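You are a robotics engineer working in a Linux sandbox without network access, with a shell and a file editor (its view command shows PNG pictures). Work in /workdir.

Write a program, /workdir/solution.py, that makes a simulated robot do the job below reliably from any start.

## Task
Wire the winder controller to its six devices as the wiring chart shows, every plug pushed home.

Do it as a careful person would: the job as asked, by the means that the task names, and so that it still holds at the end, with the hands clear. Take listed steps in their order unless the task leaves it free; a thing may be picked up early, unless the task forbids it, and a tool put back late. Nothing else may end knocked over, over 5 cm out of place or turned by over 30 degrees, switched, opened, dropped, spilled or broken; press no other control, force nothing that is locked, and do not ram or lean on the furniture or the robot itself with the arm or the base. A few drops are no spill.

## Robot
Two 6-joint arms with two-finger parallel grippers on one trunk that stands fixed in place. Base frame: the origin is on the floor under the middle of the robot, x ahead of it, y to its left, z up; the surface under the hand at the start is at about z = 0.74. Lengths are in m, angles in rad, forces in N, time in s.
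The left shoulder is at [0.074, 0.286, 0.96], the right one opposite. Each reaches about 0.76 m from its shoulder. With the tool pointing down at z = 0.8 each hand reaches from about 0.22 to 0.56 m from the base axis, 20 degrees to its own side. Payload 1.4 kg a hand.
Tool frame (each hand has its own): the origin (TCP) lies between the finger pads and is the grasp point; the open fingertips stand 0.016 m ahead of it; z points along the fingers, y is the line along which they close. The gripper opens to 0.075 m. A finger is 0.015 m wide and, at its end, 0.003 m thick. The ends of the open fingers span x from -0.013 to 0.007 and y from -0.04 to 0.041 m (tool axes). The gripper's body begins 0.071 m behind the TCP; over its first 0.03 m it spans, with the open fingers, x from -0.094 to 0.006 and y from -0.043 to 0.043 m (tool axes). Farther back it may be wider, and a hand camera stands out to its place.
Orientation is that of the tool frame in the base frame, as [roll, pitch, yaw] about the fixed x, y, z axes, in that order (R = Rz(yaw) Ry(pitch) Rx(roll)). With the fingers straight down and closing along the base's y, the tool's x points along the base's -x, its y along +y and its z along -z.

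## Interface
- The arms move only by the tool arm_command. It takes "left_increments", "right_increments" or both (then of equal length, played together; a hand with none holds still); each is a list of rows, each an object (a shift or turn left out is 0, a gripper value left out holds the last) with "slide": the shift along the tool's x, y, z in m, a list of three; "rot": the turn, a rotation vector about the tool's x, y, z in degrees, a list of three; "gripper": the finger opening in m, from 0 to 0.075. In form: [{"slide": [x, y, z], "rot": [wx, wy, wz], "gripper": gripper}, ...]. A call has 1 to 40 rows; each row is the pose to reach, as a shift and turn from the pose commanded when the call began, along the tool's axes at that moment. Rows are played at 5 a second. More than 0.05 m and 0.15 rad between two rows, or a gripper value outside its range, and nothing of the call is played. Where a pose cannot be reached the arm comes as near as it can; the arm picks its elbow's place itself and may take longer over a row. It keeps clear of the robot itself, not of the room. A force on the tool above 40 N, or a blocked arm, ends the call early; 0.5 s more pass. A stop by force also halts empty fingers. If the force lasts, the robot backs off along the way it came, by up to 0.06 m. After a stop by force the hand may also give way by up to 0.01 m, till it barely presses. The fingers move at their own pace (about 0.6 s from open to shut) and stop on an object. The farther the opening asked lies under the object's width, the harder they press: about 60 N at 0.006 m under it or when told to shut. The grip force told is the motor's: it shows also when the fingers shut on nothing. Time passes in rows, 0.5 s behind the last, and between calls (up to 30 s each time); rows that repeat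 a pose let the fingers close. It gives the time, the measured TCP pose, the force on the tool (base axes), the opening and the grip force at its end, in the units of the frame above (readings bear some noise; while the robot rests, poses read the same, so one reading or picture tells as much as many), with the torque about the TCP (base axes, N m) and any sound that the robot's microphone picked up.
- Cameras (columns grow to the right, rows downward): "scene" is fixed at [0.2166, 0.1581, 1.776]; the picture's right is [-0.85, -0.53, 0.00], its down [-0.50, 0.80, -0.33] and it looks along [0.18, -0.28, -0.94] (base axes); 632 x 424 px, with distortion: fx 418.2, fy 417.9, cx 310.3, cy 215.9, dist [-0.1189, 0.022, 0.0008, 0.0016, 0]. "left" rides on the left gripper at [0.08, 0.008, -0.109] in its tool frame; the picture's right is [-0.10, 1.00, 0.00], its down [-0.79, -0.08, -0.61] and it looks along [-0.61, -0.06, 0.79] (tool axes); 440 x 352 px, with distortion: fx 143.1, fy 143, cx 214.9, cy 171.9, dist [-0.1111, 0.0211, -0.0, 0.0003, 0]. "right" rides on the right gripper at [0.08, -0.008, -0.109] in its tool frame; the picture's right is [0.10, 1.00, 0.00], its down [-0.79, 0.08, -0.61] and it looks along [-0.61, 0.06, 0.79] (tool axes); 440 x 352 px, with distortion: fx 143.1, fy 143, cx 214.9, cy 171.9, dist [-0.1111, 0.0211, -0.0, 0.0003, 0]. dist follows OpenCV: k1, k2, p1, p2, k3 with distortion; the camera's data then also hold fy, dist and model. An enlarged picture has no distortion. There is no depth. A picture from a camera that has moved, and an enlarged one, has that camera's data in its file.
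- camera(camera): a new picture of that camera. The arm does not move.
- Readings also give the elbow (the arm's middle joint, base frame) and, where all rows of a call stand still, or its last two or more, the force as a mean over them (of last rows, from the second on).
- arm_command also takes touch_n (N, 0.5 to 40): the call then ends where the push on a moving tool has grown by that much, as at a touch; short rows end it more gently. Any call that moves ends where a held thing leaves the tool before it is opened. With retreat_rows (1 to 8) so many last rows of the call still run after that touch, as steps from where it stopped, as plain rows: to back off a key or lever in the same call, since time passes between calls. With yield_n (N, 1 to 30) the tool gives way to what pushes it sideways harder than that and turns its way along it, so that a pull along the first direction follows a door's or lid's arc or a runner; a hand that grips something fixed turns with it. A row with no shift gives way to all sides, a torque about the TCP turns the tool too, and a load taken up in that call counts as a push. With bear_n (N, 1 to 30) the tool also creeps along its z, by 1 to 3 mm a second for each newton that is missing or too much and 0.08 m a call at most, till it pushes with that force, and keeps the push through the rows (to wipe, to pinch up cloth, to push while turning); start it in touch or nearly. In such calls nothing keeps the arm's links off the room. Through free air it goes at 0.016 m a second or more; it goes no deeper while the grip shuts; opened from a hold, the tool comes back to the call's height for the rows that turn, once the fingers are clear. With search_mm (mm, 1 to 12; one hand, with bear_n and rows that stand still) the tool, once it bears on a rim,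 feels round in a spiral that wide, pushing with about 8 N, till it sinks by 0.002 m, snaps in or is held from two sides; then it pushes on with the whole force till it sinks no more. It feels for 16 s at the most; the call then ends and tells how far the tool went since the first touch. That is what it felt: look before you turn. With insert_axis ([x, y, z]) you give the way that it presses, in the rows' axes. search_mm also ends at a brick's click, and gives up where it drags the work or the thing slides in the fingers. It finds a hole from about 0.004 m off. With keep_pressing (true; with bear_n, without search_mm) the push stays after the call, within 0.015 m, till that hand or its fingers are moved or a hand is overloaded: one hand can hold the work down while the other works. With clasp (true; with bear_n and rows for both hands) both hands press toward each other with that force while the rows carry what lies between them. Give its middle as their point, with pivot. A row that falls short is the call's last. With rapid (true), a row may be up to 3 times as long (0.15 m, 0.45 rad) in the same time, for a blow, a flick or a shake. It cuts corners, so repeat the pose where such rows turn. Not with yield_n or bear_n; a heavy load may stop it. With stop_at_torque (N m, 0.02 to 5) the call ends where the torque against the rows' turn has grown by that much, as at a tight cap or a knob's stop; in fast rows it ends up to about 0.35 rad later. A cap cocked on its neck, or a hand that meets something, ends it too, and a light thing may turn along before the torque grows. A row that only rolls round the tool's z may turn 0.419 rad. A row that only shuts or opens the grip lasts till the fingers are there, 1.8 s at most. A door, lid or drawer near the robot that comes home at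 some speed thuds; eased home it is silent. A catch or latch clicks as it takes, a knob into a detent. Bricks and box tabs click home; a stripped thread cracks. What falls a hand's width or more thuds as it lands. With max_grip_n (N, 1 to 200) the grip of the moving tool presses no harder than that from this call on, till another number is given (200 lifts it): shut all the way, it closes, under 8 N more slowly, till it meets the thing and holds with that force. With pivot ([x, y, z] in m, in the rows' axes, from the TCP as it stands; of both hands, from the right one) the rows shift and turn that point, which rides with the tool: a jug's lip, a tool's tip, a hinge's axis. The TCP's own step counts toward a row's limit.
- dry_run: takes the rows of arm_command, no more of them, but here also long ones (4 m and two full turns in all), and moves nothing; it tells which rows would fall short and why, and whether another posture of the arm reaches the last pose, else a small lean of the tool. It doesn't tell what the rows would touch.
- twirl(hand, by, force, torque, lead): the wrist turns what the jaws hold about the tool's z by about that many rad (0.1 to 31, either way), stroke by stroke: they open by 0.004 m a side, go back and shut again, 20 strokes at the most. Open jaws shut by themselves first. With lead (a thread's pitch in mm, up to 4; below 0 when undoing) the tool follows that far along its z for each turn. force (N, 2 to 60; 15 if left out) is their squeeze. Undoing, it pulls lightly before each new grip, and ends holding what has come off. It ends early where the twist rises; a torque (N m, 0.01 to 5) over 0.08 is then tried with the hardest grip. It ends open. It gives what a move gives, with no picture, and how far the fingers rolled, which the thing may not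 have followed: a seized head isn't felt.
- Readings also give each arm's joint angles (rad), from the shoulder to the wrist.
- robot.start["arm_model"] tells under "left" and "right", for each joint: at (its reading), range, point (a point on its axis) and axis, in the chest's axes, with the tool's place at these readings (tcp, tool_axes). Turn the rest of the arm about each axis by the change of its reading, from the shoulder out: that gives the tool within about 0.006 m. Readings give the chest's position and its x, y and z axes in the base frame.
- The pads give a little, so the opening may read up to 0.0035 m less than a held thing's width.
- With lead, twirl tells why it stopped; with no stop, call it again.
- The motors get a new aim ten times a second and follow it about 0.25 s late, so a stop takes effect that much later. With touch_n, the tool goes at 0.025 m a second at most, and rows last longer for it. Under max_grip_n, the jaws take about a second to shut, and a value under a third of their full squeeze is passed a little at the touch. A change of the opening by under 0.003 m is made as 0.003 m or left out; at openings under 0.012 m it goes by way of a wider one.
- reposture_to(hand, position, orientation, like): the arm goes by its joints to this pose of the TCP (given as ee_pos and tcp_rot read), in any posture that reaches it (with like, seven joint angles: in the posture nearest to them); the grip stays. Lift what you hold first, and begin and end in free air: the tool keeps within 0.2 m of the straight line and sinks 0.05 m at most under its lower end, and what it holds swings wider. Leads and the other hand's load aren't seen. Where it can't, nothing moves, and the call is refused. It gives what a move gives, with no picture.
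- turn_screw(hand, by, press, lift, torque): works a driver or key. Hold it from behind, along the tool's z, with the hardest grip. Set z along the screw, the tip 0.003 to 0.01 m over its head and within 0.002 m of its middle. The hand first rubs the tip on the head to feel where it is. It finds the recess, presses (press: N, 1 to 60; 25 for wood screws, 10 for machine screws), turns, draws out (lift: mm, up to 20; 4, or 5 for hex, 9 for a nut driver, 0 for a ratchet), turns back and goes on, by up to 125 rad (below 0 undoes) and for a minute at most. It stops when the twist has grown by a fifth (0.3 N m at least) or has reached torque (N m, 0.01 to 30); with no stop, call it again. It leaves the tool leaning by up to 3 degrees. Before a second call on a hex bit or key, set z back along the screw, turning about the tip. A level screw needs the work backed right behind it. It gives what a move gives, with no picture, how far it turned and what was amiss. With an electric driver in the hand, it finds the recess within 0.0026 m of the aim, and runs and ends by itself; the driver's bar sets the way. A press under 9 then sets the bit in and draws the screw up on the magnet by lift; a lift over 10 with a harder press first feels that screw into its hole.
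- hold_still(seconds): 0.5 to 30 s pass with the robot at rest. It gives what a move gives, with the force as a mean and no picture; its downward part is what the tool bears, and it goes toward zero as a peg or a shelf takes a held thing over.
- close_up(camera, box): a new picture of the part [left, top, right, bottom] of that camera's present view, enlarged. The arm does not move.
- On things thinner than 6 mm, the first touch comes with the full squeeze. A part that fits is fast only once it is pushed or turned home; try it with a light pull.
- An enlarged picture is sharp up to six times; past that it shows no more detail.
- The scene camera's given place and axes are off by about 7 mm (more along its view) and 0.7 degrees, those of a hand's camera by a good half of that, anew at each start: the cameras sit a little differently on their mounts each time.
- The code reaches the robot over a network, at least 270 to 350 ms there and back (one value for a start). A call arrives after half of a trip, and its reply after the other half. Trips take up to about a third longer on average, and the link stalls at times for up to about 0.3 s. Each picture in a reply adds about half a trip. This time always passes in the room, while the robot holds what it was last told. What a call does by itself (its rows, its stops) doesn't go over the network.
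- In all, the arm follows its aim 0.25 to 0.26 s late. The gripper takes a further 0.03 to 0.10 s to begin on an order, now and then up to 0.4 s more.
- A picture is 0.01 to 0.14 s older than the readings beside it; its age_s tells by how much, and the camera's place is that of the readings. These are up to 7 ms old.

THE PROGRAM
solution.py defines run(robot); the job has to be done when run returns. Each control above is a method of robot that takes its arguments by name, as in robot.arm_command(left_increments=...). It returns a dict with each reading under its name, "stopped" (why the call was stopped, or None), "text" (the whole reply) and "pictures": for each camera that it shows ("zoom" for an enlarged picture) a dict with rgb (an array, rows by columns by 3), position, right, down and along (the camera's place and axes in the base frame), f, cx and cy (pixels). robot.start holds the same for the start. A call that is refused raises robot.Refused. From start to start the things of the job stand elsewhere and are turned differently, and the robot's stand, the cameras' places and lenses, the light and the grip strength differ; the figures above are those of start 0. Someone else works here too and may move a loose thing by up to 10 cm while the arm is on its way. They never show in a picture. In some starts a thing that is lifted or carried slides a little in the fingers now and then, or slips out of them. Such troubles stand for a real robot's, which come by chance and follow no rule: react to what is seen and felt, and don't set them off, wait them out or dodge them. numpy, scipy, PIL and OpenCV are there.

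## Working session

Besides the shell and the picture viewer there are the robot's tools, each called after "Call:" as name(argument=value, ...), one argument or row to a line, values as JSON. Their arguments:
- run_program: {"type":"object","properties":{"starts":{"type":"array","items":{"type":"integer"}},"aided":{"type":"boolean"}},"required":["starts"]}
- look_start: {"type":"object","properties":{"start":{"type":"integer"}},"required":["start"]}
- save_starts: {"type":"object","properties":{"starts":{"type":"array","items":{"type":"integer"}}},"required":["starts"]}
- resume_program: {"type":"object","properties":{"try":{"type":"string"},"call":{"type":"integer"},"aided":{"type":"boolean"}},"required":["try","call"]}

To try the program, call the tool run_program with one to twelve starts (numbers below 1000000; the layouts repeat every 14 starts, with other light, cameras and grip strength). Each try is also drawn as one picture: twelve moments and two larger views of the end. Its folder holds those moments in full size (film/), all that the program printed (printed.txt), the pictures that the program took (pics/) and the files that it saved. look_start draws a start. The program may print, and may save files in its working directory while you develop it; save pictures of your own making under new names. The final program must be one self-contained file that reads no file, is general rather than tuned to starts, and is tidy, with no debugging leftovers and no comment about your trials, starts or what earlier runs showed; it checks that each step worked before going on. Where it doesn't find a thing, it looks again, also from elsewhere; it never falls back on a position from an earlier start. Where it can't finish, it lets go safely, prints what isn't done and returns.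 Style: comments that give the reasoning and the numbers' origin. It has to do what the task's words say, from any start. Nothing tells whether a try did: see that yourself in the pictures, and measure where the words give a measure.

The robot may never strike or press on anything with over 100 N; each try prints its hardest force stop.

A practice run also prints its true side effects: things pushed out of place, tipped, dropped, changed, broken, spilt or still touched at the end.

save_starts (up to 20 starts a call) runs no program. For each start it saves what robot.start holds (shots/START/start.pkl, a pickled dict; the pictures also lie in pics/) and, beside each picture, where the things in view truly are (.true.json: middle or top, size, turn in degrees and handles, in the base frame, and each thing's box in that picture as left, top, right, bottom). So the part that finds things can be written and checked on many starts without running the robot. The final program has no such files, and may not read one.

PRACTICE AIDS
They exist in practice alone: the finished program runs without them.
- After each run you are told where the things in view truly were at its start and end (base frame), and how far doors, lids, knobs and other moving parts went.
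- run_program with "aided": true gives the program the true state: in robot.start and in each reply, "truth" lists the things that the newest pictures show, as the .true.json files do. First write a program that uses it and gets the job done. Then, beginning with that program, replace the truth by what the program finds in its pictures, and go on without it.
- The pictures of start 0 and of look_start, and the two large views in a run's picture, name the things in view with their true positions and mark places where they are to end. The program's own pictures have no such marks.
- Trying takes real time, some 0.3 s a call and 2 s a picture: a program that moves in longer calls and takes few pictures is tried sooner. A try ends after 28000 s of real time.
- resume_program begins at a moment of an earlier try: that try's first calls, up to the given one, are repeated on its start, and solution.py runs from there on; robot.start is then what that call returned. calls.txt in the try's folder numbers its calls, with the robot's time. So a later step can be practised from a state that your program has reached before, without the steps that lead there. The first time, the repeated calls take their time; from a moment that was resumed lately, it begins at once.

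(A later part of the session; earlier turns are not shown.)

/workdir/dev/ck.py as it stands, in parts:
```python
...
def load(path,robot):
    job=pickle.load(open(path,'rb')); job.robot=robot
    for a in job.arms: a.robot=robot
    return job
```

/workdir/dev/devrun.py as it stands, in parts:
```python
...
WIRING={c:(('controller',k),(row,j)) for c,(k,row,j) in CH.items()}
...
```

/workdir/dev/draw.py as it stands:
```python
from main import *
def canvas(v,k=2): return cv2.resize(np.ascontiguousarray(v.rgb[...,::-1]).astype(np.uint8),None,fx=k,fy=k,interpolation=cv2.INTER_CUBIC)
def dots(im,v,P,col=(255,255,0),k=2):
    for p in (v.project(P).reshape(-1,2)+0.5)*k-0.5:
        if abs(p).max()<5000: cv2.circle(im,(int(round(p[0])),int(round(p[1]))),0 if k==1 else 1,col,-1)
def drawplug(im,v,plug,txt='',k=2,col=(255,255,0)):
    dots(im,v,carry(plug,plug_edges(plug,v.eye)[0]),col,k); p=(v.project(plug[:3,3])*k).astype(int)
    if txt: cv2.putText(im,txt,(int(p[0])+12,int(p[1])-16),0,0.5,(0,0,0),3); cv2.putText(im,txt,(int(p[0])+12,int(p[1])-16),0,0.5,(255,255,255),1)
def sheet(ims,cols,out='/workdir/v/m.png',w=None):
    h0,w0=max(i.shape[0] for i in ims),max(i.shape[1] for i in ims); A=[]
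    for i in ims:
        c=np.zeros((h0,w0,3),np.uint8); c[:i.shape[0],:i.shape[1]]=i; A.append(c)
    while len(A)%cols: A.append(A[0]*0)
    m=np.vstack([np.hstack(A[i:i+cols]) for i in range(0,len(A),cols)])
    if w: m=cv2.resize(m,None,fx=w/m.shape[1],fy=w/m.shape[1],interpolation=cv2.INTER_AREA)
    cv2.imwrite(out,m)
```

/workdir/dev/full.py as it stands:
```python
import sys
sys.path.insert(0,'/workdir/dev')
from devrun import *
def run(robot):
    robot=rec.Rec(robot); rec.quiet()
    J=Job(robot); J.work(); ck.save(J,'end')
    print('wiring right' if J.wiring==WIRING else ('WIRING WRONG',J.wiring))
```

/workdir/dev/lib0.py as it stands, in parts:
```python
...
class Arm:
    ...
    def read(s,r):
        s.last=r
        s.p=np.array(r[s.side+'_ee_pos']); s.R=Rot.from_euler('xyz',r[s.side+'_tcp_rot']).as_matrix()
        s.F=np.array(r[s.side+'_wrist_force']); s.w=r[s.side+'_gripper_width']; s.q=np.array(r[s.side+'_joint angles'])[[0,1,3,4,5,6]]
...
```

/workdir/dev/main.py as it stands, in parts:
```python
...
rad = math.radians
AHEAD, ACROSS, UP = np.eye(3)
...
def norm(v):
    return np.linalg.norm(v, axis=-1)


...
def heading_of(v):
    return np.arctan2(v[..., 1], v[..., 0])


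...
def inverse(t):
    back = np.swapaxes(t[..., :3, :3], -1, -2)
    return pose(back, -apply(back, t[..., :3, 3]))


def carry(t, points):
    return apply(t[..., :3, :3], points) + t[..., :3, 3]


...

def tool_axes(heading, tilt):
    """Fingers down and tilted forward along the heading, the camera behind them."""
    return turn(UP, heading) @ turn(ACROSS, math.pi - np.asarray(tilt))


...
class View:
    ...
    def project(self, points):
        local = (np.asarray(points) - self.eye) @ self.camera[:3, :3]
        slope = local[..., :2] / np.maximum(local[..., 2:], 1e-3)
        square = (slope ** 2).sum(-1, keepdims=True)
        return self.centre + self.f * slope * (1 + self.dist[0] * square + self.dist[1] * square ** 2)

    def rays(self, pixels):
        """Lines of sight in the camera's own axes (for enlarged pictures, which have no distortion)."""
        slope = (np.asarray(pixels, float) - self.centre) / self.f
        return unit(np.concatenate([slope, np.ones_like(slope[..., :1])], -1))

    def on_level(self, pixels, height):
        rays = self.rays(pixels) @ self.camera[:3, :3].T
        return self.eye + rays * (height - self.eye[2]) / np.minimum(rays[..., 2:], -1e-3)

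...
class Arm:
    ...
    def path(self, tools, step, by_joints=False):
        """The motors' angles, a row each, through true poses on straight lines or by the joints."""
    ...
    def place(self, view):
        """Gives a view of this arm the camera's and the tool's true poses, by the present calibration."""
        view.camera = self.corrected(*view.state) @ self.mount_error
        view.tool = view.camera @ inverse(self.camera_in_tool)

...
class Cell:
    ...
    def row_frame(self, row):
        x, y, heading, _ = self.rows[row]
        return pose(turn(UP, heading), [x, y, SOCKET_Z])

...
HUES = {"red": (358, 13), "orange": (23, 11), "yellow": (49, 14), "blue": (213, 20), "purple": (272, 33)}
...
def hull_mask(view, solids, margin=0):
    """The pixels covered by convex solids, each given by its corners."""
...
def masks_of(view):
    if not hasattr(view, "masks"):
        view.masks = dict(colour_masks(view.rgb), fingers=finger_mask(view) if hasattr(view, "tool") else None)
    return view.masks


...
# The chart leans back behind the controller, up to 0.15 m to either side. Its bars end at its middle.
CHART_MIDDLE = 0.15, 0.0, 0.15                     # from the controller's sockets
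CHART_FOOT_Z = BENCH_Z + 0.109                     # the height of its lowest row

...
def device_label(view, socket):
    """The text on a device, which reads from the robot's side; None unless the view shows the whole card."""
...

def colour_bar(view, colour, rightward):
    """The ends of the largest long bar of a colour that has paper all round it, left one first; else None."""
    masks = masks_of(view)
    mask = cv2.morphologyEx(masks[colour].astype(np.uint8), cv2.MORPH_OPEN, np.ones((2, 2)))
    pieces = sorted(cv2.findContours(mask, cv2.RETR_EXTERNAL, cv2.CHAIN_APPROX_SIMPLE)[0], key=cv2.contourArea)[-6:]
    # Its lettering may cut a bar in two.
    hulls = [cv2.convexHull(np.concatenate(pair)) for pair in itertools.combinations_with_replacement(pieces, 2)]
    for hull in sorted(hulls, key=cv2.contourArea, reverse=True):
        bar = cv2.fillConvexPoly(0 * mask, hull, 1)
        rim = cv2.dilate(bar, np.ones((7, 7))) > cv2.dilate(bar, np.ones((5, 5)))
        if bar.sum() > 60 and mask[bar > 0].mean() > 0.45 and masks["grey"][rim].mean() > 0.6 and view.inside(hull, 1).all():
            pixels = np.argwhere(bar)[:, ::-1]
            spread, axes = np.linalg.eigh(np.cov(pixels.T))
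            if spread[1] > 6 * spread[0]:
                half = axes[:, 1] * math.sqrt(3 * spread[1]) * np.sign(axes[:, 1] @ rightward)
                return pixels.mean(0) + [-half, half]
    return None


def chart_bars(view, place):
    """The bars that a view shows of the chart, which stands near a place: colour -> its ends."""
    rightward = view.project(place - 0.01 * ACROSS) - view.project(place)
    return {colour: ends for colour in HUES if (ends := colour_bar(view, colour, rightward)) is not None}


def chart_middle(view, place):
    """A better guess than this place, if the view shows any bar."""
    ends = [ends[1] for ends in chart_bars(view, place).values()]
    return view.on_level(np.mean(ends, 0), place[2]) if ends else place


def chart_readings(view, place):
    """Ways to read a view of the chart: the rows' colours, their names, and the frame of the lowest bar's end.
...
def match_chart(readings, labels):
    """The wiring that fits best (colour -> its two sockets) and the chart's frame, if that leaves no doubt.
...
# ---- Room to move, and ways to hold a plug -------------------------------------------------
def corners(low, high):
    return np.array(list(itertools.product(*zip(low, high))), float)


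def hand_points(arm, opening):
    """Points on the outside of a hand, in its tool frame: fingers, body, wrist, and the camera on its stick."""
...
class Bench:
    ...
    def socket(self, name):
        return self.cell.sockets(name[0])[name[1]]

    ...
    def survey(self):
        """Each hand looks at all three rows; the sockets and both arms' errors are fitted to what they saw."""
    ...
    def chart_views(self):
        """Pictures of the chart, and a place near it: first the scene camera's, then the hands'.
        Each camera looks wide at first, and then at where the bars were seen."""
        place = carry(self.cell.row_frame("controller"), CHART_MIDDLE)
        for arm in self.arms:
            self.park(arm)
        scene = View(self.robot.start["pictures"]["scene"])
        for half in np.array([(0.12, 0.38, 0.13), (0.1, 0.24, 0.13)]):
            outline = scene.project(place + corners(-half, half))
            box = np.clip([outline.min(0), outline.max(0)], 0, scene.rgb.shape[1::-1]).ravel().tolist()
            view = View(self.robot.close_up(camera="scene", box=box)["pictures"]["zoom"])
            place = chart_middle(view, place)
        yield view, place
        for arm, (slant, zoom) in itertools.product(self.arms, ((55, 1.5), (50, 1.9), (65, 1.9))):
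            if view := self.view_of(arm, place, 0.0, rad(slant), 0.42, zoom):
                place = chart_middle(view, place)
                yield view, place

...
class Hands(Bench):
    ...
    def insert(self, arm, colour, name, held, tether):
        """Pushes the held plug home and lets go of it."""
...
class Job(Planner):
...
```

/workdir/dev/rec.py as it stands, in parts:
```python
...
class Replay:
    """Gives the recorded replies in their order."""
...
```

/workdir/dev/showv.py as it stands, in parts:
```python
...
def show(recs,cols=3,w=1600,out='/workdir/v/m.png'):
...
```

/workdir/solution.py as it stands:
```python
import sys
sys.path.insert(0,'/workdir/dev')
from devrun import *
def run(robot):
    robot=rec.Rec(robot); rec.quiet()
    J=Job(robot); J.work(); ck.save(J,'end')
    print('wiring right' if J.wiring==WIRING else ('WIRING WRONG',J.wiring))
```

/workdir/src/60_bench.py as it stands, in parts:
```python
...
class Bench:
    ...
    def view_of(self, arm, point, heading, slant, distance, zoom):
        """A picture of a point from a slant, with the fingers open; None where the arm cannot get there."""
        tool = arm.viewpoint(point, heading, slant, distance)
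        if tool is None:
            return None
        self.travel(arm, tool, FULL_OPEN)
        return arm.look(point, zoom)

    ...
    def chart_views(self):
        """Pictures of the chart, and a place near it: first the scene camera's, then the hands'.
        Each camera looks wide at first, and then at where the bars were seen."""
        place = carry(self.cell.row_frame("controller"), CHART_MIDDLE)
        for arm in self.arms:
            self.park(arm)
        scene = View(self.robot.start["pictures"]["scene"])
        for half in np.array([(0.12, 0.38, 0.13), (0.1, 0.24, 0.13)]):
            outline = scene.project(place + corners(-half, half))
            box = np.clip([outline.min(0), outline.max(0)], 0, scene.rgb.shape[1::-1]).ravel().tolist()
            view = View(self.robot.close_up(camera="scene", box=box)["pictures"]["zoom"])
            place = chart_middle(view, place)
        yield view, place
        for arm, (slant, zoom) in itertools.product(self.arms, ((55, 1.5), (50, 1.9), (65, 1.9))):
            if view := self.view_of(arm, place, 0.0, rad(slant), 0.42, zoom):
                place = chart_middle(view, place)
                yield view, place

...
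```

View /workdir/v/m.png

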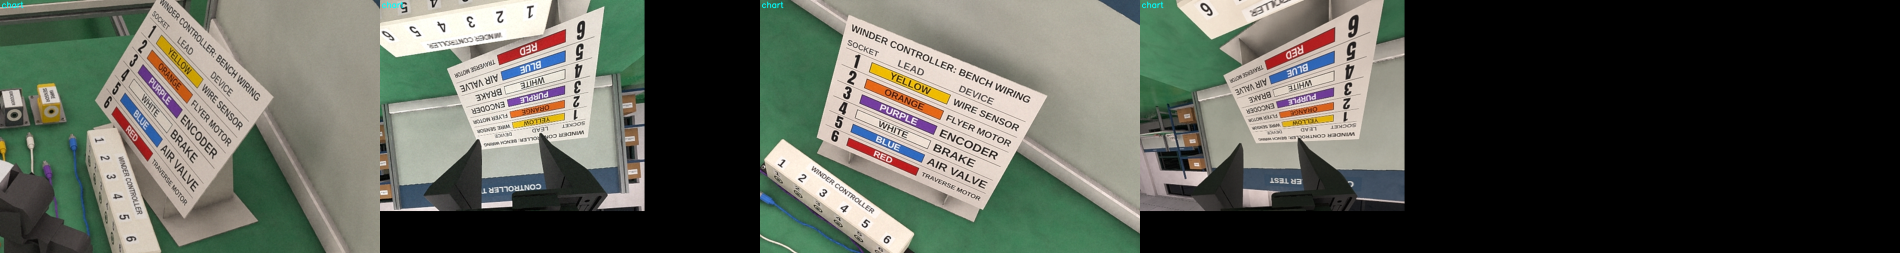

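```bash
cd /workdir; python - <<'EOF'
def sub(f,a,b,n=1):
    s=open(f).read(); assert s.count(a)>=1,(f,a); assert n==0 or s.count(a)==n,(f,a,s.count(a)); open(f,'w').write(s.replace(a,b))
f='src/47_chart.py'
sub(f,'''CHART_MIDDLE = 0.15, 0.0, 0.15                     # from the controller's sockets
''','''CHART_MIDDLE = 0.19, 0.0, 0.15                     # from the controller's sockets
CHART_RANGE = corners((-0.12, -0.34, -0.12), (0.12, 0.36, 0.12))       # round that, where it may stand
CHART_EXTENT = corners((-0.09, -0.22, -0.12), (0.09, 0.22, 0.12))      # round its true middle
''')
sub(f,'''def colour_bar(view, colour, rightward):
    """The ends of the largest long bar of a colour that has paper all round it, left one first; else None."""
    masks = masks_of(view)
    mask = cv2.morphologyEx(masks[colour].astype(np.uint8), cv2.MORPH_OPEN, np.ones((2, 2)))
''','''def colour_bar(view, colour, place):
    """The ends of the largest long bar of a colour near a place that has paper all round it, left one first; else None."""
    masks, rightward = masks_of(view), view.project(place - 0.01 * ACROSS) - view.project(place)
    mask = cv2.morphologyEx((masks[colour] & hull_mask(view, [place + CHART_RANGE])).astype(np.uint8), cv2.MORPH_OPEN, np.ones((2, 2)))
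''')
sub(f,'''    rightward = view.project(place - 0.01 * ACROSS) - view.project(place)
    return {colour: ends for colour in HUES if (ends := colour_bar(view, colour, rightward)) is not None}''','''    return {colour: ends for colour in HUES if (ends := colour_bar(view, colour, place)) is not None}''')
sub(f,"view.on_level(np.mean(ends, 0), place[2])","view.on_level(np.median(ends, 0), place[2])")
f='src/60_bench.py'
sub(f,'''        for half in np.array([(0.12, 0.38, 0.13), (0.1, 0.24, 0.13)]):
            outline = scene.project(place + corners(-half, half))
''','''        for extent in (CHART_RANGE, CHART_EXTENT):
            outline = scene.project(place + extent)
''')
f='src/50_space.py'
sub(f,'''def corners(low, high):
    return np.array(list(itertools.product(*zip(low, high))), float)


''','')
sub('src/10_base.py','''def tool_axes(heading, tilt):''','''def corners(low, high):
    return np.array(list(itertools.product(*zip(low, high))), float)


def tool_axes(heading, tilt):''')
EOF
sh dev/build.sh; cd dev; cat > t81.py <<'EOF'
from devrun import *
import main,showv,glob,os
main.DEBUG=lambda *a,**k:None
for run in ('037_start103','037_start111','034_start103'):
    R=rec.Replay(f'/workdir/runs/{run}/calls.pkl',0); J=Job(R); J.survey()
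    devices=[(row,k) for row in ("left","right") for k in range(3)]
    labels={n:[] for n in devices}
    for view,name in itertools.product(J.cell.views,devices):
        if norm(view.eye-J.socket(name)[:3,3])<0.4 and (text:=device_label(view,J.socket(name))): labels[name].append(text)
    C=J.cell.row_frame('controller'); place=carry(C,CHART_MIDDLE)
    for r in rec.load(f'/workdir/runs/{run}/views.pkl')[:7]:
        view=showv.mk(r)[1]; place=chart_middle(view,place)
        m=match_chart(list(chart_readings(view,place)),labels)
        print('  place',carry(inverse(C),place),len(chart_bars(view,place)),m and (m[0]==WIRING,carry(inverse(C),m[1][:3,3]),round(math.degrees(heading_of(m[1][:3,0])))))
EOF
python t81.py
```

```text
survey: misfit 0.57 {'controller': [0.524, -0.058, -0.004, -0.005], 'right': [0.376, -0.399, -1.579, -0.005], 'left': [0.381, 0.284, 1.581, -0.002]}
chart ['yellow', 'orange', 'purple', 'white', 'blue', 'red'] [0.83 0.91 0.76 0.83 0.87 0.79] 1.0
  place [0.1778 0.116  0.15  ] 5 (True, array([0.1152, 0.0816, 0.067 ]), 13)
  place [0.2061 0.0865 0.15  ] 5 None
survey: misfit 0.60 {'controller': [0.48, -0.097, 0.001, -0.009], 'right': [0.335, -0.438, -1.575, -0.0], 'left': [0.333, 0.244, 1.576, 0.001]}
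chart ['yellow', 'orange', 'purple', 'white', 'blue', 'red'] [0.68 0.9  0.65 0.52 0.8  0.73] 1.0
  place [ 0.2428 -0.1033  0.15  ] 5 (True, array([ 0.178, -0.118,  0.067]), 12)
chart ['yellow', 'orange', 'purple', 'white', 'blue', 'red'] [0.59 0.35 0.32 0.15 0.33 0.26] 0.49
  place [ 0.3122 -0.103   0.15  ] 5 None
survey: misfit 0.56 {'controller': [0.524, -0.057, -0.003, -0.006], 'right': [0.376, -0.398, -1.577, -0.005], 'left': [0.38, 0.284, 1.58, -0.004]}
  place [0.1454 0.0708 0.15  ] 4 None
  place [0.4264 0.1654 0.15  ] 3 None
  place [0.3041 0.0873 0.15  ] 4 None
  place [0.2612 0.1312 0.15  ] 1 None
  place [0.2575 0.1084 0.15  ] 4 None
chart ['yellow', 'orange', 'purple', 'white', 'blue', 'red'] [-0.43  0.89  0.8   0.86  0.85  0.8 ] 0.34
  place [0.2329 0.0856 0.15  ] 5 None
  place [0.2013 0.1719 0.15  ] 1 None
```

```bash
cd /workdir; python - <<'EOF'
def sub(f,a,b,n=1):
    s=open(f).read(); assert s.count(a)>=1,(f,a); assert n==0 or s.count(a)==n,(f,a,s.count(a)); open(f,'w').write(s.replace(a,b))
f='src/47_chart.py'
sub(f,'''    return view.on_level(np.median(ends, 0), place[2]) if ends else place
''','''    return carry(view.camera, view.rays(np.median(ends, 0)) * norm(place - view.eye)) if ends else place
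''')
f='src/60_bench.py'
sub(f,'''((55, 1.5), (50, 1.9), (65, 1.9))):
            if view := self.view_of(arm, place, 0.0, rad(slant), 0.42, zoom):''','''((55, 1.7), (45, 2.1), (60, 2.1))):
            if view := self.view_of(arm, place, 0.0, rad(slant), 0.38, zoom):''')
EOF
sh dev/build.sh; cp runs/037_start103/solution.py solution.py
```

```text
(no output)
```

Call:
run_program(
  starts=[103,111,104,100],
)

```text
start 103: the program ran to its end; ended at 76 s after 42 calls; force stops 0; side effects: none; picture: runs/038_start103/film.png
truly, at the start (base frame, m): orange lead middle [0.28, 0.02, 0.743]; orange plug middle [0.269, 0.254, 0.748], turned 3.0 degrees; orange plug middle [0.291, -0.214, 0.748], turned -177.0 degrees; purple lead middle [0.453, -0.11, 0.743]; purple plug middle [0.428, 0.121, 0.748], turned 3.0 degrees; purple plug middle [0.498, -0.338, 0.748], turned -173.0 degrees; yellow lead middle [0.339, -0.013, 0.743]; yellow plug middle [0.336, 0.221, 0.748], turned 1.0 degrees; yellow plug middle [0.342, -0.246, 0.748], turned -179.0 degrees; red lead middle [0.239, -0.089, 0.743]; red plug middle [0.245, 0.145, 0.748], turned -2.0 degrees; red plug middle [0.232, -0.323, 0.748], turned 178.0 degrees; blue lead middle [0.482, -0.027, 0.744]; blue plug middle [0.503, 0.206, 0.748], turned -4.0 degrees; blue plug middle [0.442, -0.257, 0.749], turned 169.0 degrees; white lead middle [0.396, -0.006, 0.743]
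truly, at the end (base frame, m): orange lead middle [0.28, 0.02, 0.743]; orange plug middle [0.269, 0.254, 0.748], turned 3.0 degrees; orange plug middle [0.291, -0.214, 0.748], turned -177.0 degrees; purple lead middle [0.453, -0.11, 0.743]; purple plug middle [0.428, 0.121, 0.748], turned 3.0 degrees; purple plug middle [0.498, -0.338, 0.748], turned -173.0 degrees; yellow lead middle [0.339, -0.013, 0.743]; yellow plug middle [0.336, 0.221, 0.748], turned 1.0 degrees; yellow plug middle [0.342, -0.246, 0.748], turned -179.0 degrees; red lead middle [0.239, -0.089, 0.743]; red plug middle [0.245, 0.145, 0.748], turned -2.0 degrees; red plug middle [0.232, -0.323, 0.748], turned 178.0 degrees; blue lead middle [0.482, -0.027, 0.744]; blue plug middle [0.503, 0.206, 0.748], turned -4.0 degrees; blue plug middle [0.442, -0.257, 0.749], turned 169.0 degrees; white lead middle [0.396, -0.006, 0.743]

start 111: the program ran to its end; ended at 73 s after 40 calls; force stops 0; side effects: none; picture: runs/038_start111/film.png
truly, at the start (base frame, m): orange lead middle [0.264, -0.052, 0.743]; orange plug middle [0.252, 0.182, 0.748], turned 3.0 degrees; orange plug middle [0.276, -0.285, 0.748], turned -177.0 degrees; purple lead middle [0.467, -0.056, 0.743]; purple plug middle [0.48, 0.178, 0.748], turned -6.0 degrees; purple plug middle [0.428, -0.283, 0.749], turned 155.0 degrees; yellow lead middle [0.287, -0.124, 0.743]; yellow plug middle [0.274, 0.109, 0.748], turned 3.0 degrees; yellow plug middle [0.3, -0.358, 0.748], turned -177.0 degrees; red lead middle [0.207, -0.097, 0.743]; red plug middle [0.186, 0.136, 0.748], turned 5.0 degrees; red plug middle [0.228, -0.33, 0.748], turned -175.0 degrees; blue lead middle [0.447, -0.175, 0.743];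 blue plug middle [0.422, 0.058, 0.748], turned 6.0 degrees; blue plug middle [0.468, -0.407, 0.748], turned -176.0 degrees; white lead middle [0.374, -0.139, 0.743]
truly, at the end (base frame, m): orange lead middle [0.264, -0.052, 0.743]; orange plug middle [0.252, 0.182, 0.748], turned 3.0 degrees; orange plug middle [0.276, -0.285, 0.748], turned -177.0 degrees; purple lead middle [0.467, -0.056, 0.743]; purple plug middle [0.48, 0.178, 0.748], turned -6.0 degrees; purple plug middle [0.428, -0.283, 0.749], turned 155.0 degrees; yellow lead middle [0.287, -0.124, 0.743]; yellow plug middle [0.274, 0.109, 0.748], turned 3.0 degrees; yellow plug middle [0.3, -0.358, 0.748], turned -177.0 degrees; red lead middle [0.207, -0.097, 0.743]; red plug middle [0.186, 0.136, 0.748], turned 5.0 degrees; red plug middle [0.228, -0.33, 0.748], turned -175.0 degrees; blue lead middle [0.447, -0.175, 0.743]; blue plug middle [0.422, 0.058, 0.748], turned 6.0 degrees; blue plug middle [0.468, -0.407, 0.748], turned -176.0 degrees; white lead middle [0.374, -0.139, 0.743]

start 104: the program ran to its end; ended at 77 s after 42 calls; force stops 0; side effects: none; picture: runs/038_start104/film.png
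truly, at the start (base frame, m): orange lead middle [0.223, -0.036, 0.744]; orange plug middle [0.256, 0.196, 0.748], turned -8.0 degrees; orange plug middle [0.178, -0.265, 0.749], turned 168.0 degrees; purple lead middle [0.418, -0.147, 0.744]; purple plug middle [0.375, 0.075, 0.748], turned -5.0 degrees; purple plug middle [0.455, -0.369, 0.748], turned 172.0 degrees; yellow lead middle [0.308, -0.174, 0.743]; yellow plug middle [0.277, 0.058, 0.748], turned 8.0 degrees; yellow plug middle [0.338, -0.406, 0.748], turned -172.0 degrees; red lead middle [0.189, -0.129, 0.743]; red plug middle [0.182, 0.103, 0.748], turned 2.0 degrees; red plug middle [0.204, -0.361, 0.748], turned 178.0 degrees; blue lead middle [0.417, -0.117, 0.743]; blue plug middle [0.431, 0.116, 0.748], turned -1.0 degrees; blue plug middle [0.391, -0.35, 0.748], turned 174.0 degrees; white lead middle [0.344, -0.063, 0.743]
truly, at the end (base frame, m): orange lead middle [0.223, -0.036, 0.744]; orange plug middle [0.256, 0.196, 0.748], turned -8.0 degrees; orange plug middle [0.178, -0.265, 0.749], turned 168.0 degrees; purple lead middle [0.418, -0.147, 0.744]; purple plug middle [0.375, 0.075, 0.748], turned -5.0 degrees; purple plug middle [0.455, -0.369, 0.748], turned 172.0 degrees; yellow lead middle [0.308, -0.174, 0.743]; yellow plug middle [0.277, 0.058, 0.748], turned 8.0 degrees; yellow plug middle [0.338, -0.406, 0.748], turned -172.0 degrees; red lead middle [0.189, -0.129, 0.743]; red plug middle [0.182, 0.103, 0.748], turned 2.0 degrees; red plug middle [0.204, -0.361, 0.748], turned 178.0 degrees; blue lead middle [0.417, -0.117, 0.743]; blue plug middle [0.431, 0.116, 0.748], turned -1.0 degrees; blue plug middle [0.391, -0.35, 0.748], turned 174.0 degrees; white lead middle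 [0.344, -0.063, 0.743]

start 100: the program ran to its end; ended at 72 s after 42 calls; force stops 0; side effects: none; picture: runs/038_start100/film.png
truly, at the start (base frame, m): orange lead middle [0.286, -0.022, 0.743]; orange plug middle [0.298, 0.212, 0.748], turned -3.0 degrees; orange plug middle [0.275, -0.256, 0.748], turned 177.0 degrees; purple lead middle [0.41, -0.134, 0.744]; purple plug middle [0.46, 0.094, 0.748], turned -8.0 degrees; purple plug middle [0.375, -0.364, 0.748], turned -177.0 degrees; yellow lead middle [0.305, -0.154, 0.743]; yellow plug middle [0.297, 0.08, 0.748], turned -1.0 degrees; yellow plug middle [0.318, -0.388, 0.748], turned -177.0 degrees; red lead middle [0.221, -0.077, 0.743]; red plug middle [0.234, 0.157, 0.748], turned -3.0 degrees; red plug middle [0.207, -0.31, 0.748], turned 177.0 degrees; blue lead middle [0.408, -0.069, 0.744]; blue plug middle [0.401, 0.164, 0.748], turned -5.0 degrees; blue plug middle [0.426, -0.301, 0.748], turned -177.0 degrees; white lead middle [0.411, -0.013, 0.743]
truly, at the end (base frame, m): orange lead middle [0.286, -0.022, 0.743]; orange plug middle [0.298, 0.212, 0.748], turned -3.0 degrees; purple lead middle [0.41, -0.134, 0.744]; purple plug middle [0.46, 0.094, 0.748], turned -8.0 degrees; purple plug middle [0.375, -0.364, 0.748], turned -177.0 degrees; yellow lead middle [0.305, -0.154, 0.743]; yellow plug middle [0.297, 0.08, 0.748], turned -1.0 degrees; yellow plug middle [0.318, -0.388, 0.748], turned -177.0 degrees; red lead middle [0.221, -0.077, 0.743]; red plug middle [0.234, 0.157, 0.748], turned -3.0 degrees; blue lead middle [0.408, -0.069, 0.744]; blue plug middle [0.401, 0.164, 0.748], turned -5.0 degrees; blue plug middle [0.426, -0.301, 0.748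], turned -177.0 degrees; white lead middle [0.411, -0.013, 0.743]; white plug middle [0.466, 0.214, 0.748], turned -4.0 degrees; white plug middle [0.349, -0.238, 0.748], turned 168.0 degrees
```

```bash
cd /workdir; cp dev/full.py solution.py; cat runs/038_start*/log.txt | grep -v "view"; python - <<'EOF'
import sys,glob; sys.path.insert(0,'/workdir/dev')
import showv,rec
V=[]
for r in sorted(glob.glob('/workdir/runs/038_start*')):
    v=rec.load(r+'/views.pkl'); V+=(v+[v[-1]]*7)[:7]
showv.show(V,7,2000)
EOF
```

```text
survey: misfit 0.61 {'controller': [0.486, -0.1, -0.003, -0.006], 'right': [0.339, -0.441, -1.576, -0.009], 'left': [0.341, 0.24, 1.573, -0.007]}
chart ['yellow', 'orange', 'purple', 'white', 'blue', 'red'] [0.72 0.9  0.72 0.75 0.82 0.75] 1.0
place [0.1976 0.0488 0.1551] (True, array([0.1342, 0.0564, 0.067 ]), -9)
chart ['yellow', 'orange', 'purple', 'white', 'blue', 'red'] [0.81 0.88 0.78 0.77 0.83 0.74] 1.0
place [0.2025 0.0613 0.1673] (True, array([0.147, 0.069, 0.067]), -8)
chart ['yellow', 'orange', 'purple', 'white', 'blue', 'red'] [0.78 0.9  0.76 0.73 0.84 0.73] 1.0
place [0.2025 0.0629 0.1672] (True, array([0.1475, 0.0704, 0.067 ]), -8)
chart ['yellow', 'orange', 'purple', 'white', 'blue', 'red'] [0.78 0.91 0.77 0.74 0.85 0.73] 1.0
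place [0.2018 0.0641 0.1654] (True, array([0.1449, 0.0716, 0.067 ]), -8)
chart ['yellow', 'orange', 'purple', 'white', 'blue', 'red'] [0.8  0.9  0.75 0.75 0.8  0.77] 1.0
place [0.2024 0.0662 0.1666] (True, array([0.1455, 0.0735, 0.067 ]), -9)
chart ['yellow', 'orange', 'purple', 'white', 'blue', 'red'] [0.76 0.9  0.73 0.75 0.8  0.77] 1.0
place [0.2023 0.0652 0.1664] (True, array([0.1455, 0.0724, 0.067 ]), -8)
chart ['yellow', 'orange', 'purple', 'white', 'blue', 'red'] [ 0.81  0.9   0.75  0.74  0.81 -0.2 ] 0.82
place [0.2025 0.0657 0.1667] None
survey: misfit 0.57 {'controller': [0.524, -0.058, -0.005, -0.005], 'right': [0.376, -0.399, -1.579, -0.007], 'left': [0.381, 0.284, 1.578, -0.004]}
chart ['yellow', 'orange', 'purple', 'white', 'blue', 'red'] [0.8  0.92 0.77 0.86 0.86 0.78] 1.0
place [0.1552 0.0569 0.1992] (True, array([0.1152, 0.0818, 0.067 ]), 13)
place [0.1594 0.0869 0.212 ] None
place [0.1605 0.0909 0.2141] None
place [0.1521 0.0901 0.1949] None
place [0.1536 0.0927 0.198 ] None
chart ['yellow', 'orange', 'purple', 'white', 'blue', 'red'] [0.86 0.91 0.73 0.85 0.86 0.81] 1.0
place [0.1476 0.0814 0.1813] (True, array([0.1172, 0.0727, 0.067 ]), 13)
chart ['yellow', 'orange', 'purple', 'white', 'blue', 'red'] [0.83 0.93 0.76 0.84 0.86 0.79] 1.0
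place [0.1454 0.0893 0.1762] (True, array([0.1146, 0.0759, 0.067 ]), 14)
survey: misfit 0.67 {'controller': [0.459, -0.104, -0.01, -0.007], 'right': [0.31, -0.443, -1.587, -0.005], 'left': [0.318, 0.238, 1.565, -0.003]}
chart ['yellow', 'orange', 'purple', 'white', 'blue', 'red'] [0.86 0.91 0.88 0.5  0.76 0.63] 1.0
place [0.1925 0.0191 0.1831] (True, array([0.1472, 0.0386, 0.067 ]), 7)
chart ['yellow', 'orange', 'purple', 'white', 'blue', 'red'] [0.81 0.88 0.88 0.49 0.73 0.57] 1.0
place [0.1862 0.048  0.1666] (True, array([0.1306, 0.0398, 0.067 ]), 8)
place [0.1941 0.0493 0.1851] None
place [0.1939 0.0494 0.1846] None
chart ['yellow', 'orange', 'purple', 'white', 'blue', 'red'] [0.75 0.81 0.91 0.59 0.79 0.77] 1.0
place [0.186  0.0543 0.1692] (True, array([0.1337, 0.0469, 0.067 ]), 8)
chart ['yellow', 'orange', 'purple', 'white', 'blue', 'red'] [0.79 0.85 0.91 0.54 0.79 0.73] 1.0
place [0.186  0.0542 0.1692] (True, array([0.1337, 0.0448, 0.067 ]), 8)
chart ['yellow', 'orange', 'purple', 'white', 'blue', 'red'] [0.77 0.83 0.89 0.57 0.77 0.7 ] 1.0
place [0.1874 0.0537 0.1715] (True, array([0.1365, 0.0455, 0.067 ]), 8)
survey: misfit 0.61 {'controller': [0.48, -0.096, 0.001, -0.01], 'right': [0.335, -0.438, -1.574, -0.002], 'left': [0.332, 0.244, 1.576, 0.002]}
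chart ['yellow', 'orange', 'purple', 'white', 'blue', 'red'] [0.73 0.92 0.58 0.47 0.78 0.67] 1.0
place [ 0.2399 -0.1043  0.1553] (True, array([ 0.1781, -0.1185,  0.067 ]), 12)
place [ 0.2398 -0.1135  0.1642] None
place [ 0.2486 -0.0875  0.1824] None
chart ['yellow', 'orange', 'purple', 'white', 'blue', 'red'] [0.86 0.88 0.71 0.59 0.8  0.83] 1.0
place [ 0.2419 -0.0915  0.1689] (True, array([ 0.1897, -0.1039,  0.067 ]), 13)
chart ['yellow', 'orange', 'purple', 'white', 'blue', 'red'] [0.83 0.92 0.66 0.56 0.8  0.79] 1.0
place [ 0.2414 -0.0923  0.1681] (True, array([ 0.1888, -0.1055,  0.067 ]), 13)
chart ['yellow', 'orange', 'purple', 'white', 'blue', 'red'] [0.84 0.92 0.66 0.52 0.79 0.81] 1.0
place [ 0.2422 -0.0934  0.1694] (True, array([ 0.1905, -0.1057,  0.067 ]), 13)
```

View /workdir/v/m.png

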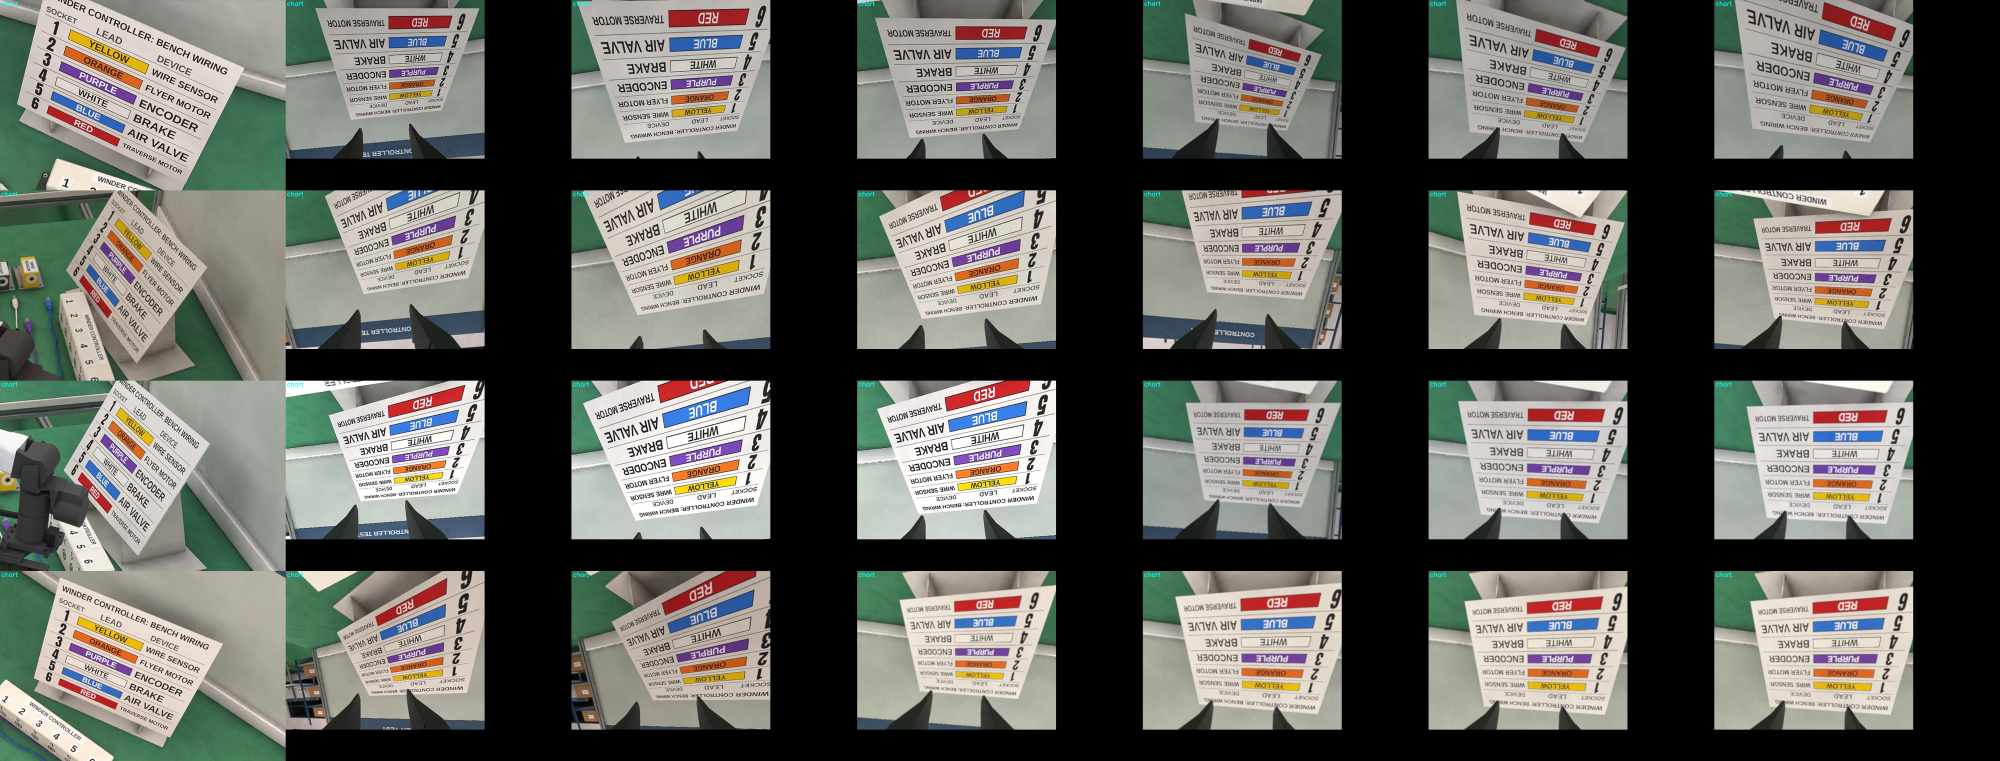

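```bash
cd /workdir && ls && wc -l src/*.py && cat src/47_chart.py
```

```text
dev
pics
runs
shots
solution.py
src
src_v1
src_v2
src_v3
src_v4
src_v5
src_v6
src_v7
src_v8
src_v9
start0
v
   247 src/10_base.py
   207 src/20_arm.py
    96 src/30_rings.py
   102 src/35_cell.py
   228 src/40_plugs.py
    70 src/45_cords.py
   124 src/47_chart.py
   224 src/50_space.py
   251 src/60_bench.py
   310 src/70_hands.py
   244 src/80_job.py
   158 src/90_run.py
  2261 total
# ---- The wiring chart ----------------------------------------------------------------------
# A row of the chart gives a controller socket (1 to 6 from the top), a bar in the lead's colour and a device's
# name. The names are not spelt out here: each is compared with the labels on the devices, which have the same type.
LABEL_MIDDLE, LABEL_SIZE = (0.032, 0.0, 0.027), (0.064, 0.042)     # the card on a device, from its socket
# The chart leans back behind the controller, up to 0.15 m to either side. Its bars end at its middle.
CHART_MIDDLE = 0.19, 0.0, 0.15                     # from the controller's sockets
CHART_RANGE = corners((-0.12, -0.34, -0.12), (0.12, 0.36, 0.12))       # round that, where it may stand
CHART_EXTENT = corners((-0.09, -0.22, -0.12), (0.09, 0.22, 0.12))      # round its true middle
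CHART_FOOT_Z = BENCH_Z + 0.109                     # the height of its lowest row


def text_line(grey):
    """The text on a patch of paper, set in one line of a standard size, and its length in letter heights."""
    ink = 1 - grey / np.percentile(grey, 85)
    for axis in (0, 1):                            # rules and edges run right across the patch; letters do not
        ink = np.maximum(ink - np.percentile(ink, 2, axis, keepdims=True), 0).astype(np.float32)
    ink = np.maximum(ink - 0.15 * np.percentile(ink, 99), 0)
    amount = np.percentile(ink, 90, 1)             # a short line counts as much as a long one
    bands = np.flatnonzero(np.diff(np.r_[0, amount > 0.4 * amount.max(), 0])).reshape(-1, 2)
    parts = []
    for top, bottom in bands:
        if bottom - top > 0.6 * np.diff(bands).max():
            amount = ink[top:bottom].mean(0)
            first, last = np.flatnonzero(amount > 0.3 * amount.max())[[0, -1]]
            word = ink[top:bottom, first:last + 1]
            parts += [np.zeros((16, 7), np.float32), cv2.resize(word, (1 + 16 * word.shape[1] // len(word), 16))]
    line = np.hstack(parts[1:]) if parts else ink
    return cv2.GaussianBlur(cv2.resize(line, (160, 16), interpolation=cv2.INTER_AREA), (0, 0), 1.5), line.shape[1] / 16


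def text_likeness(first, second):
    """Up to 1 for two lines of text: their correlation, less their difference in length."""
    correlation = np.nan_to_num(cv2.matchTemplate(first[0], second[0][:, 3:-3], cv2.TM_CCOEFF_NORMED)).max()
    return correlation - abs(math.log(first[1] / second[1])) / 2


def device_label(view, socket):
    """The text on a device, which reads from the robot's side; None unless the view shows the whole card."""
    step = 0.0004
    size = [round(side / step) for side in LABEL_SIZE]
    down, right = np.mgrid[-0.028:0.028:step, -0.039:0.039:step][..., None]
    rightward = socket[:3, 0] * np.sign(-socket[1, 0])
    pixels = view.project(carry(socket, LABEL_MIDDLE) + right * rightward + down * np.cross(rightward, UP))
    if pick_pixels(view, masks_of(view)["fingers"], pixels[25:-25, 25:-25], outside=True).any():
        return None
    grey = sample(view.rgb.min(2), pixels)
    paper = cv2.morphologyEx(grey, cv2.MORPH_CLOSE, np.ones((15, 15)))
    left, top = cv2.minMaxLoc(cv2.matchTemplate(paper, np.ones(size[::-1], np.float32), cv2.TM_CCORR))[3]
    return text_line(grey[top + 8:top + size[1] - 8, left + 5:left + size[0] - 5])


def colour_bar(view, colour, place):
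    """The ends of the largest long bar of a colour near a place that has paper all round it, left one first; else None."""
    masks, rightward = masks_of(view), view.project(place - 0.01 * ACROSS) - view.project(place)
    mask = cv2.morphologyEx((masks[colour] & hull_mask(view, [place + CHART_RANGE])).astype(np.uint8), cv2.MORPH_OPEN, np.ones((2, 2)))
    pieces = sorted(cv2.findContours(mask, cv2.RETR_EXTERNAL, cv2.CHAIN_APPROX_SIMPLE)[0], key=cv2.contourArea)[-6:]
    # Its lettering may cut a bar in two.
    hulls = [cv2.convexHull(np.concatenate(pair)) for pair in itertools.combinations_with_replacement(pieces, 2)]
    for hull in sorted(hulls, key=cv2.contourArea, reverse=True):
        bar = cv2.fillConvexPoly(0 * mask, hull, 1)
        rim = cv2.dilate(bar, np.ones((7, 7))) > cv2.dilate(bar, np.ones((5, 5)))
        if bar.sum() > 60 and mask[bar > 0].mean() > 0.45 and masks["grey"][rim].mean() > 0.6 and view.inside(hull, 1).all():
            pixels = np.argwhere(bar)[:, ::-1]
            spread, axes = np.linalg.eigh(np.cov(pixels.T))
            if spread[1] > 6 * spread[0]:
                half = axes[:, 1] * math.sqrt(3 * spread[1]) * np.sign(axes[:, 1] @ rightward)
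                return pixels.mean(0) + [-half, half]
    return None


def chart_bars(view, place):
    """The bars that a view shows of the chart, which stands near a place: colour -> its ends."""
    return {colour: ends for colour in HUES if (ends := colour_bar(view, colour, place)) is not None}


def chart_middle(view, place):
    """A better guess than this place, if the view shows any bar."""
    ends = [ends[1] for ends in chart_bars(view, place).values()]
    return carry(view.camera, view.rays(np.median(ends, 0)) * norm(place - view.eye)) if ends else place


def chart_readings(view, place):
    """Ways to read a view of the chart: the rows' colours, their names, and the frame of the lowest bar's end.

    The white bar does not stand out from the paper. It is in the row that leaves the others evenly spaced.
    """
    bars, downward = chart_bars(view, place), view.project(place - 0.01 * unit(UP + AHEAD / 2)) - view.project(place)
    if len(bars) < len(HUES):
        return
    across = np.mean([ends[1] - ends[0] for ends in bars.values()], 0) @ [[0, 1], [-1, 0]]
    order = sorted(bars, key=lambda colour: bars[colour].mean(0) @ across * (across @ downward))
    pixels = np.concatenate([bars[colour] for colour in order])
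    # In bar lengths and rows, a name stands from 1.04 to 1.92 and is under 0.8 high.
    strip = np.stack(np.meshgrid(np.linspace(1.04, 1.92, 234), np.linspace(-0.4, 0.4, 48)), -1)
    for white in range(6):
        colours = [*order[:white], "white", *order[white:]]
        ends = np.array([[(end, colours.index(colour)) for colour in order for end in (0, 1)]], float)
        squared = cv2.findHomography(ends, pixels)[0]
        # With the gap in a wrong row, some bar is a quarter of a row off or more.
        if squared is not None and np.abs(cv2.perspectiveTransform(pixels[None], np.linalg.inv(squared)) - ends).max() < 0.1:
            names = [text_line(sample(view.rgb[..., 1], cv2.perspectiveTransform(strip + (0, row), squared))) for row in range(6)]
            left, right = view.on_level(cv2.perspectiveTransform(np.array([[[0.0, 5], [1, 5]]]), squared)[0], CHART_FOOT_Z)
            yield colours, names, frame(right, unit(np.cross(left - right, UP)))


def match_chart(readings, labels):
    """The wiring that fits best (colour -> its two sockets) and the chart's frame, if that leaves no doubt.

    labels: socket name -> that device's text, from one view or more.
    """
    best, devices = (-math.inf, None), list(labels)
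    for colours, names, chart in readings if all(labels.values()) else []:
        likeness = np.array([[max(text_likeness(name, text) for text in labels[device]) for device in devices] for name in names])
        rows, matched = linear_sum_assignment(likeness, maximize=True)
        likeness = likeness[:, matched]
        own = np.diag(likeness)
        # Each name must be like its label, and no two may fit nearly as well the other way round.
        margin = (own + own[:, None] - likeness - likeness.T + np.eye(6)).min()
        print("chart", colours, np.round(own, 2), round(margin, 2)) if own.sum() > max(best[0], 2) else None  # dbg
        wiring = {colour: (("controller", row), devices[device]) for row, (colour, device) in enumerate(zip(colours, matched))}
        best = max(best, (own.sum(), (wiring, chart) if own.min() > 0.3 and margin > 0.45 else None), key=lambda item: item[0])
    return best[1]
```

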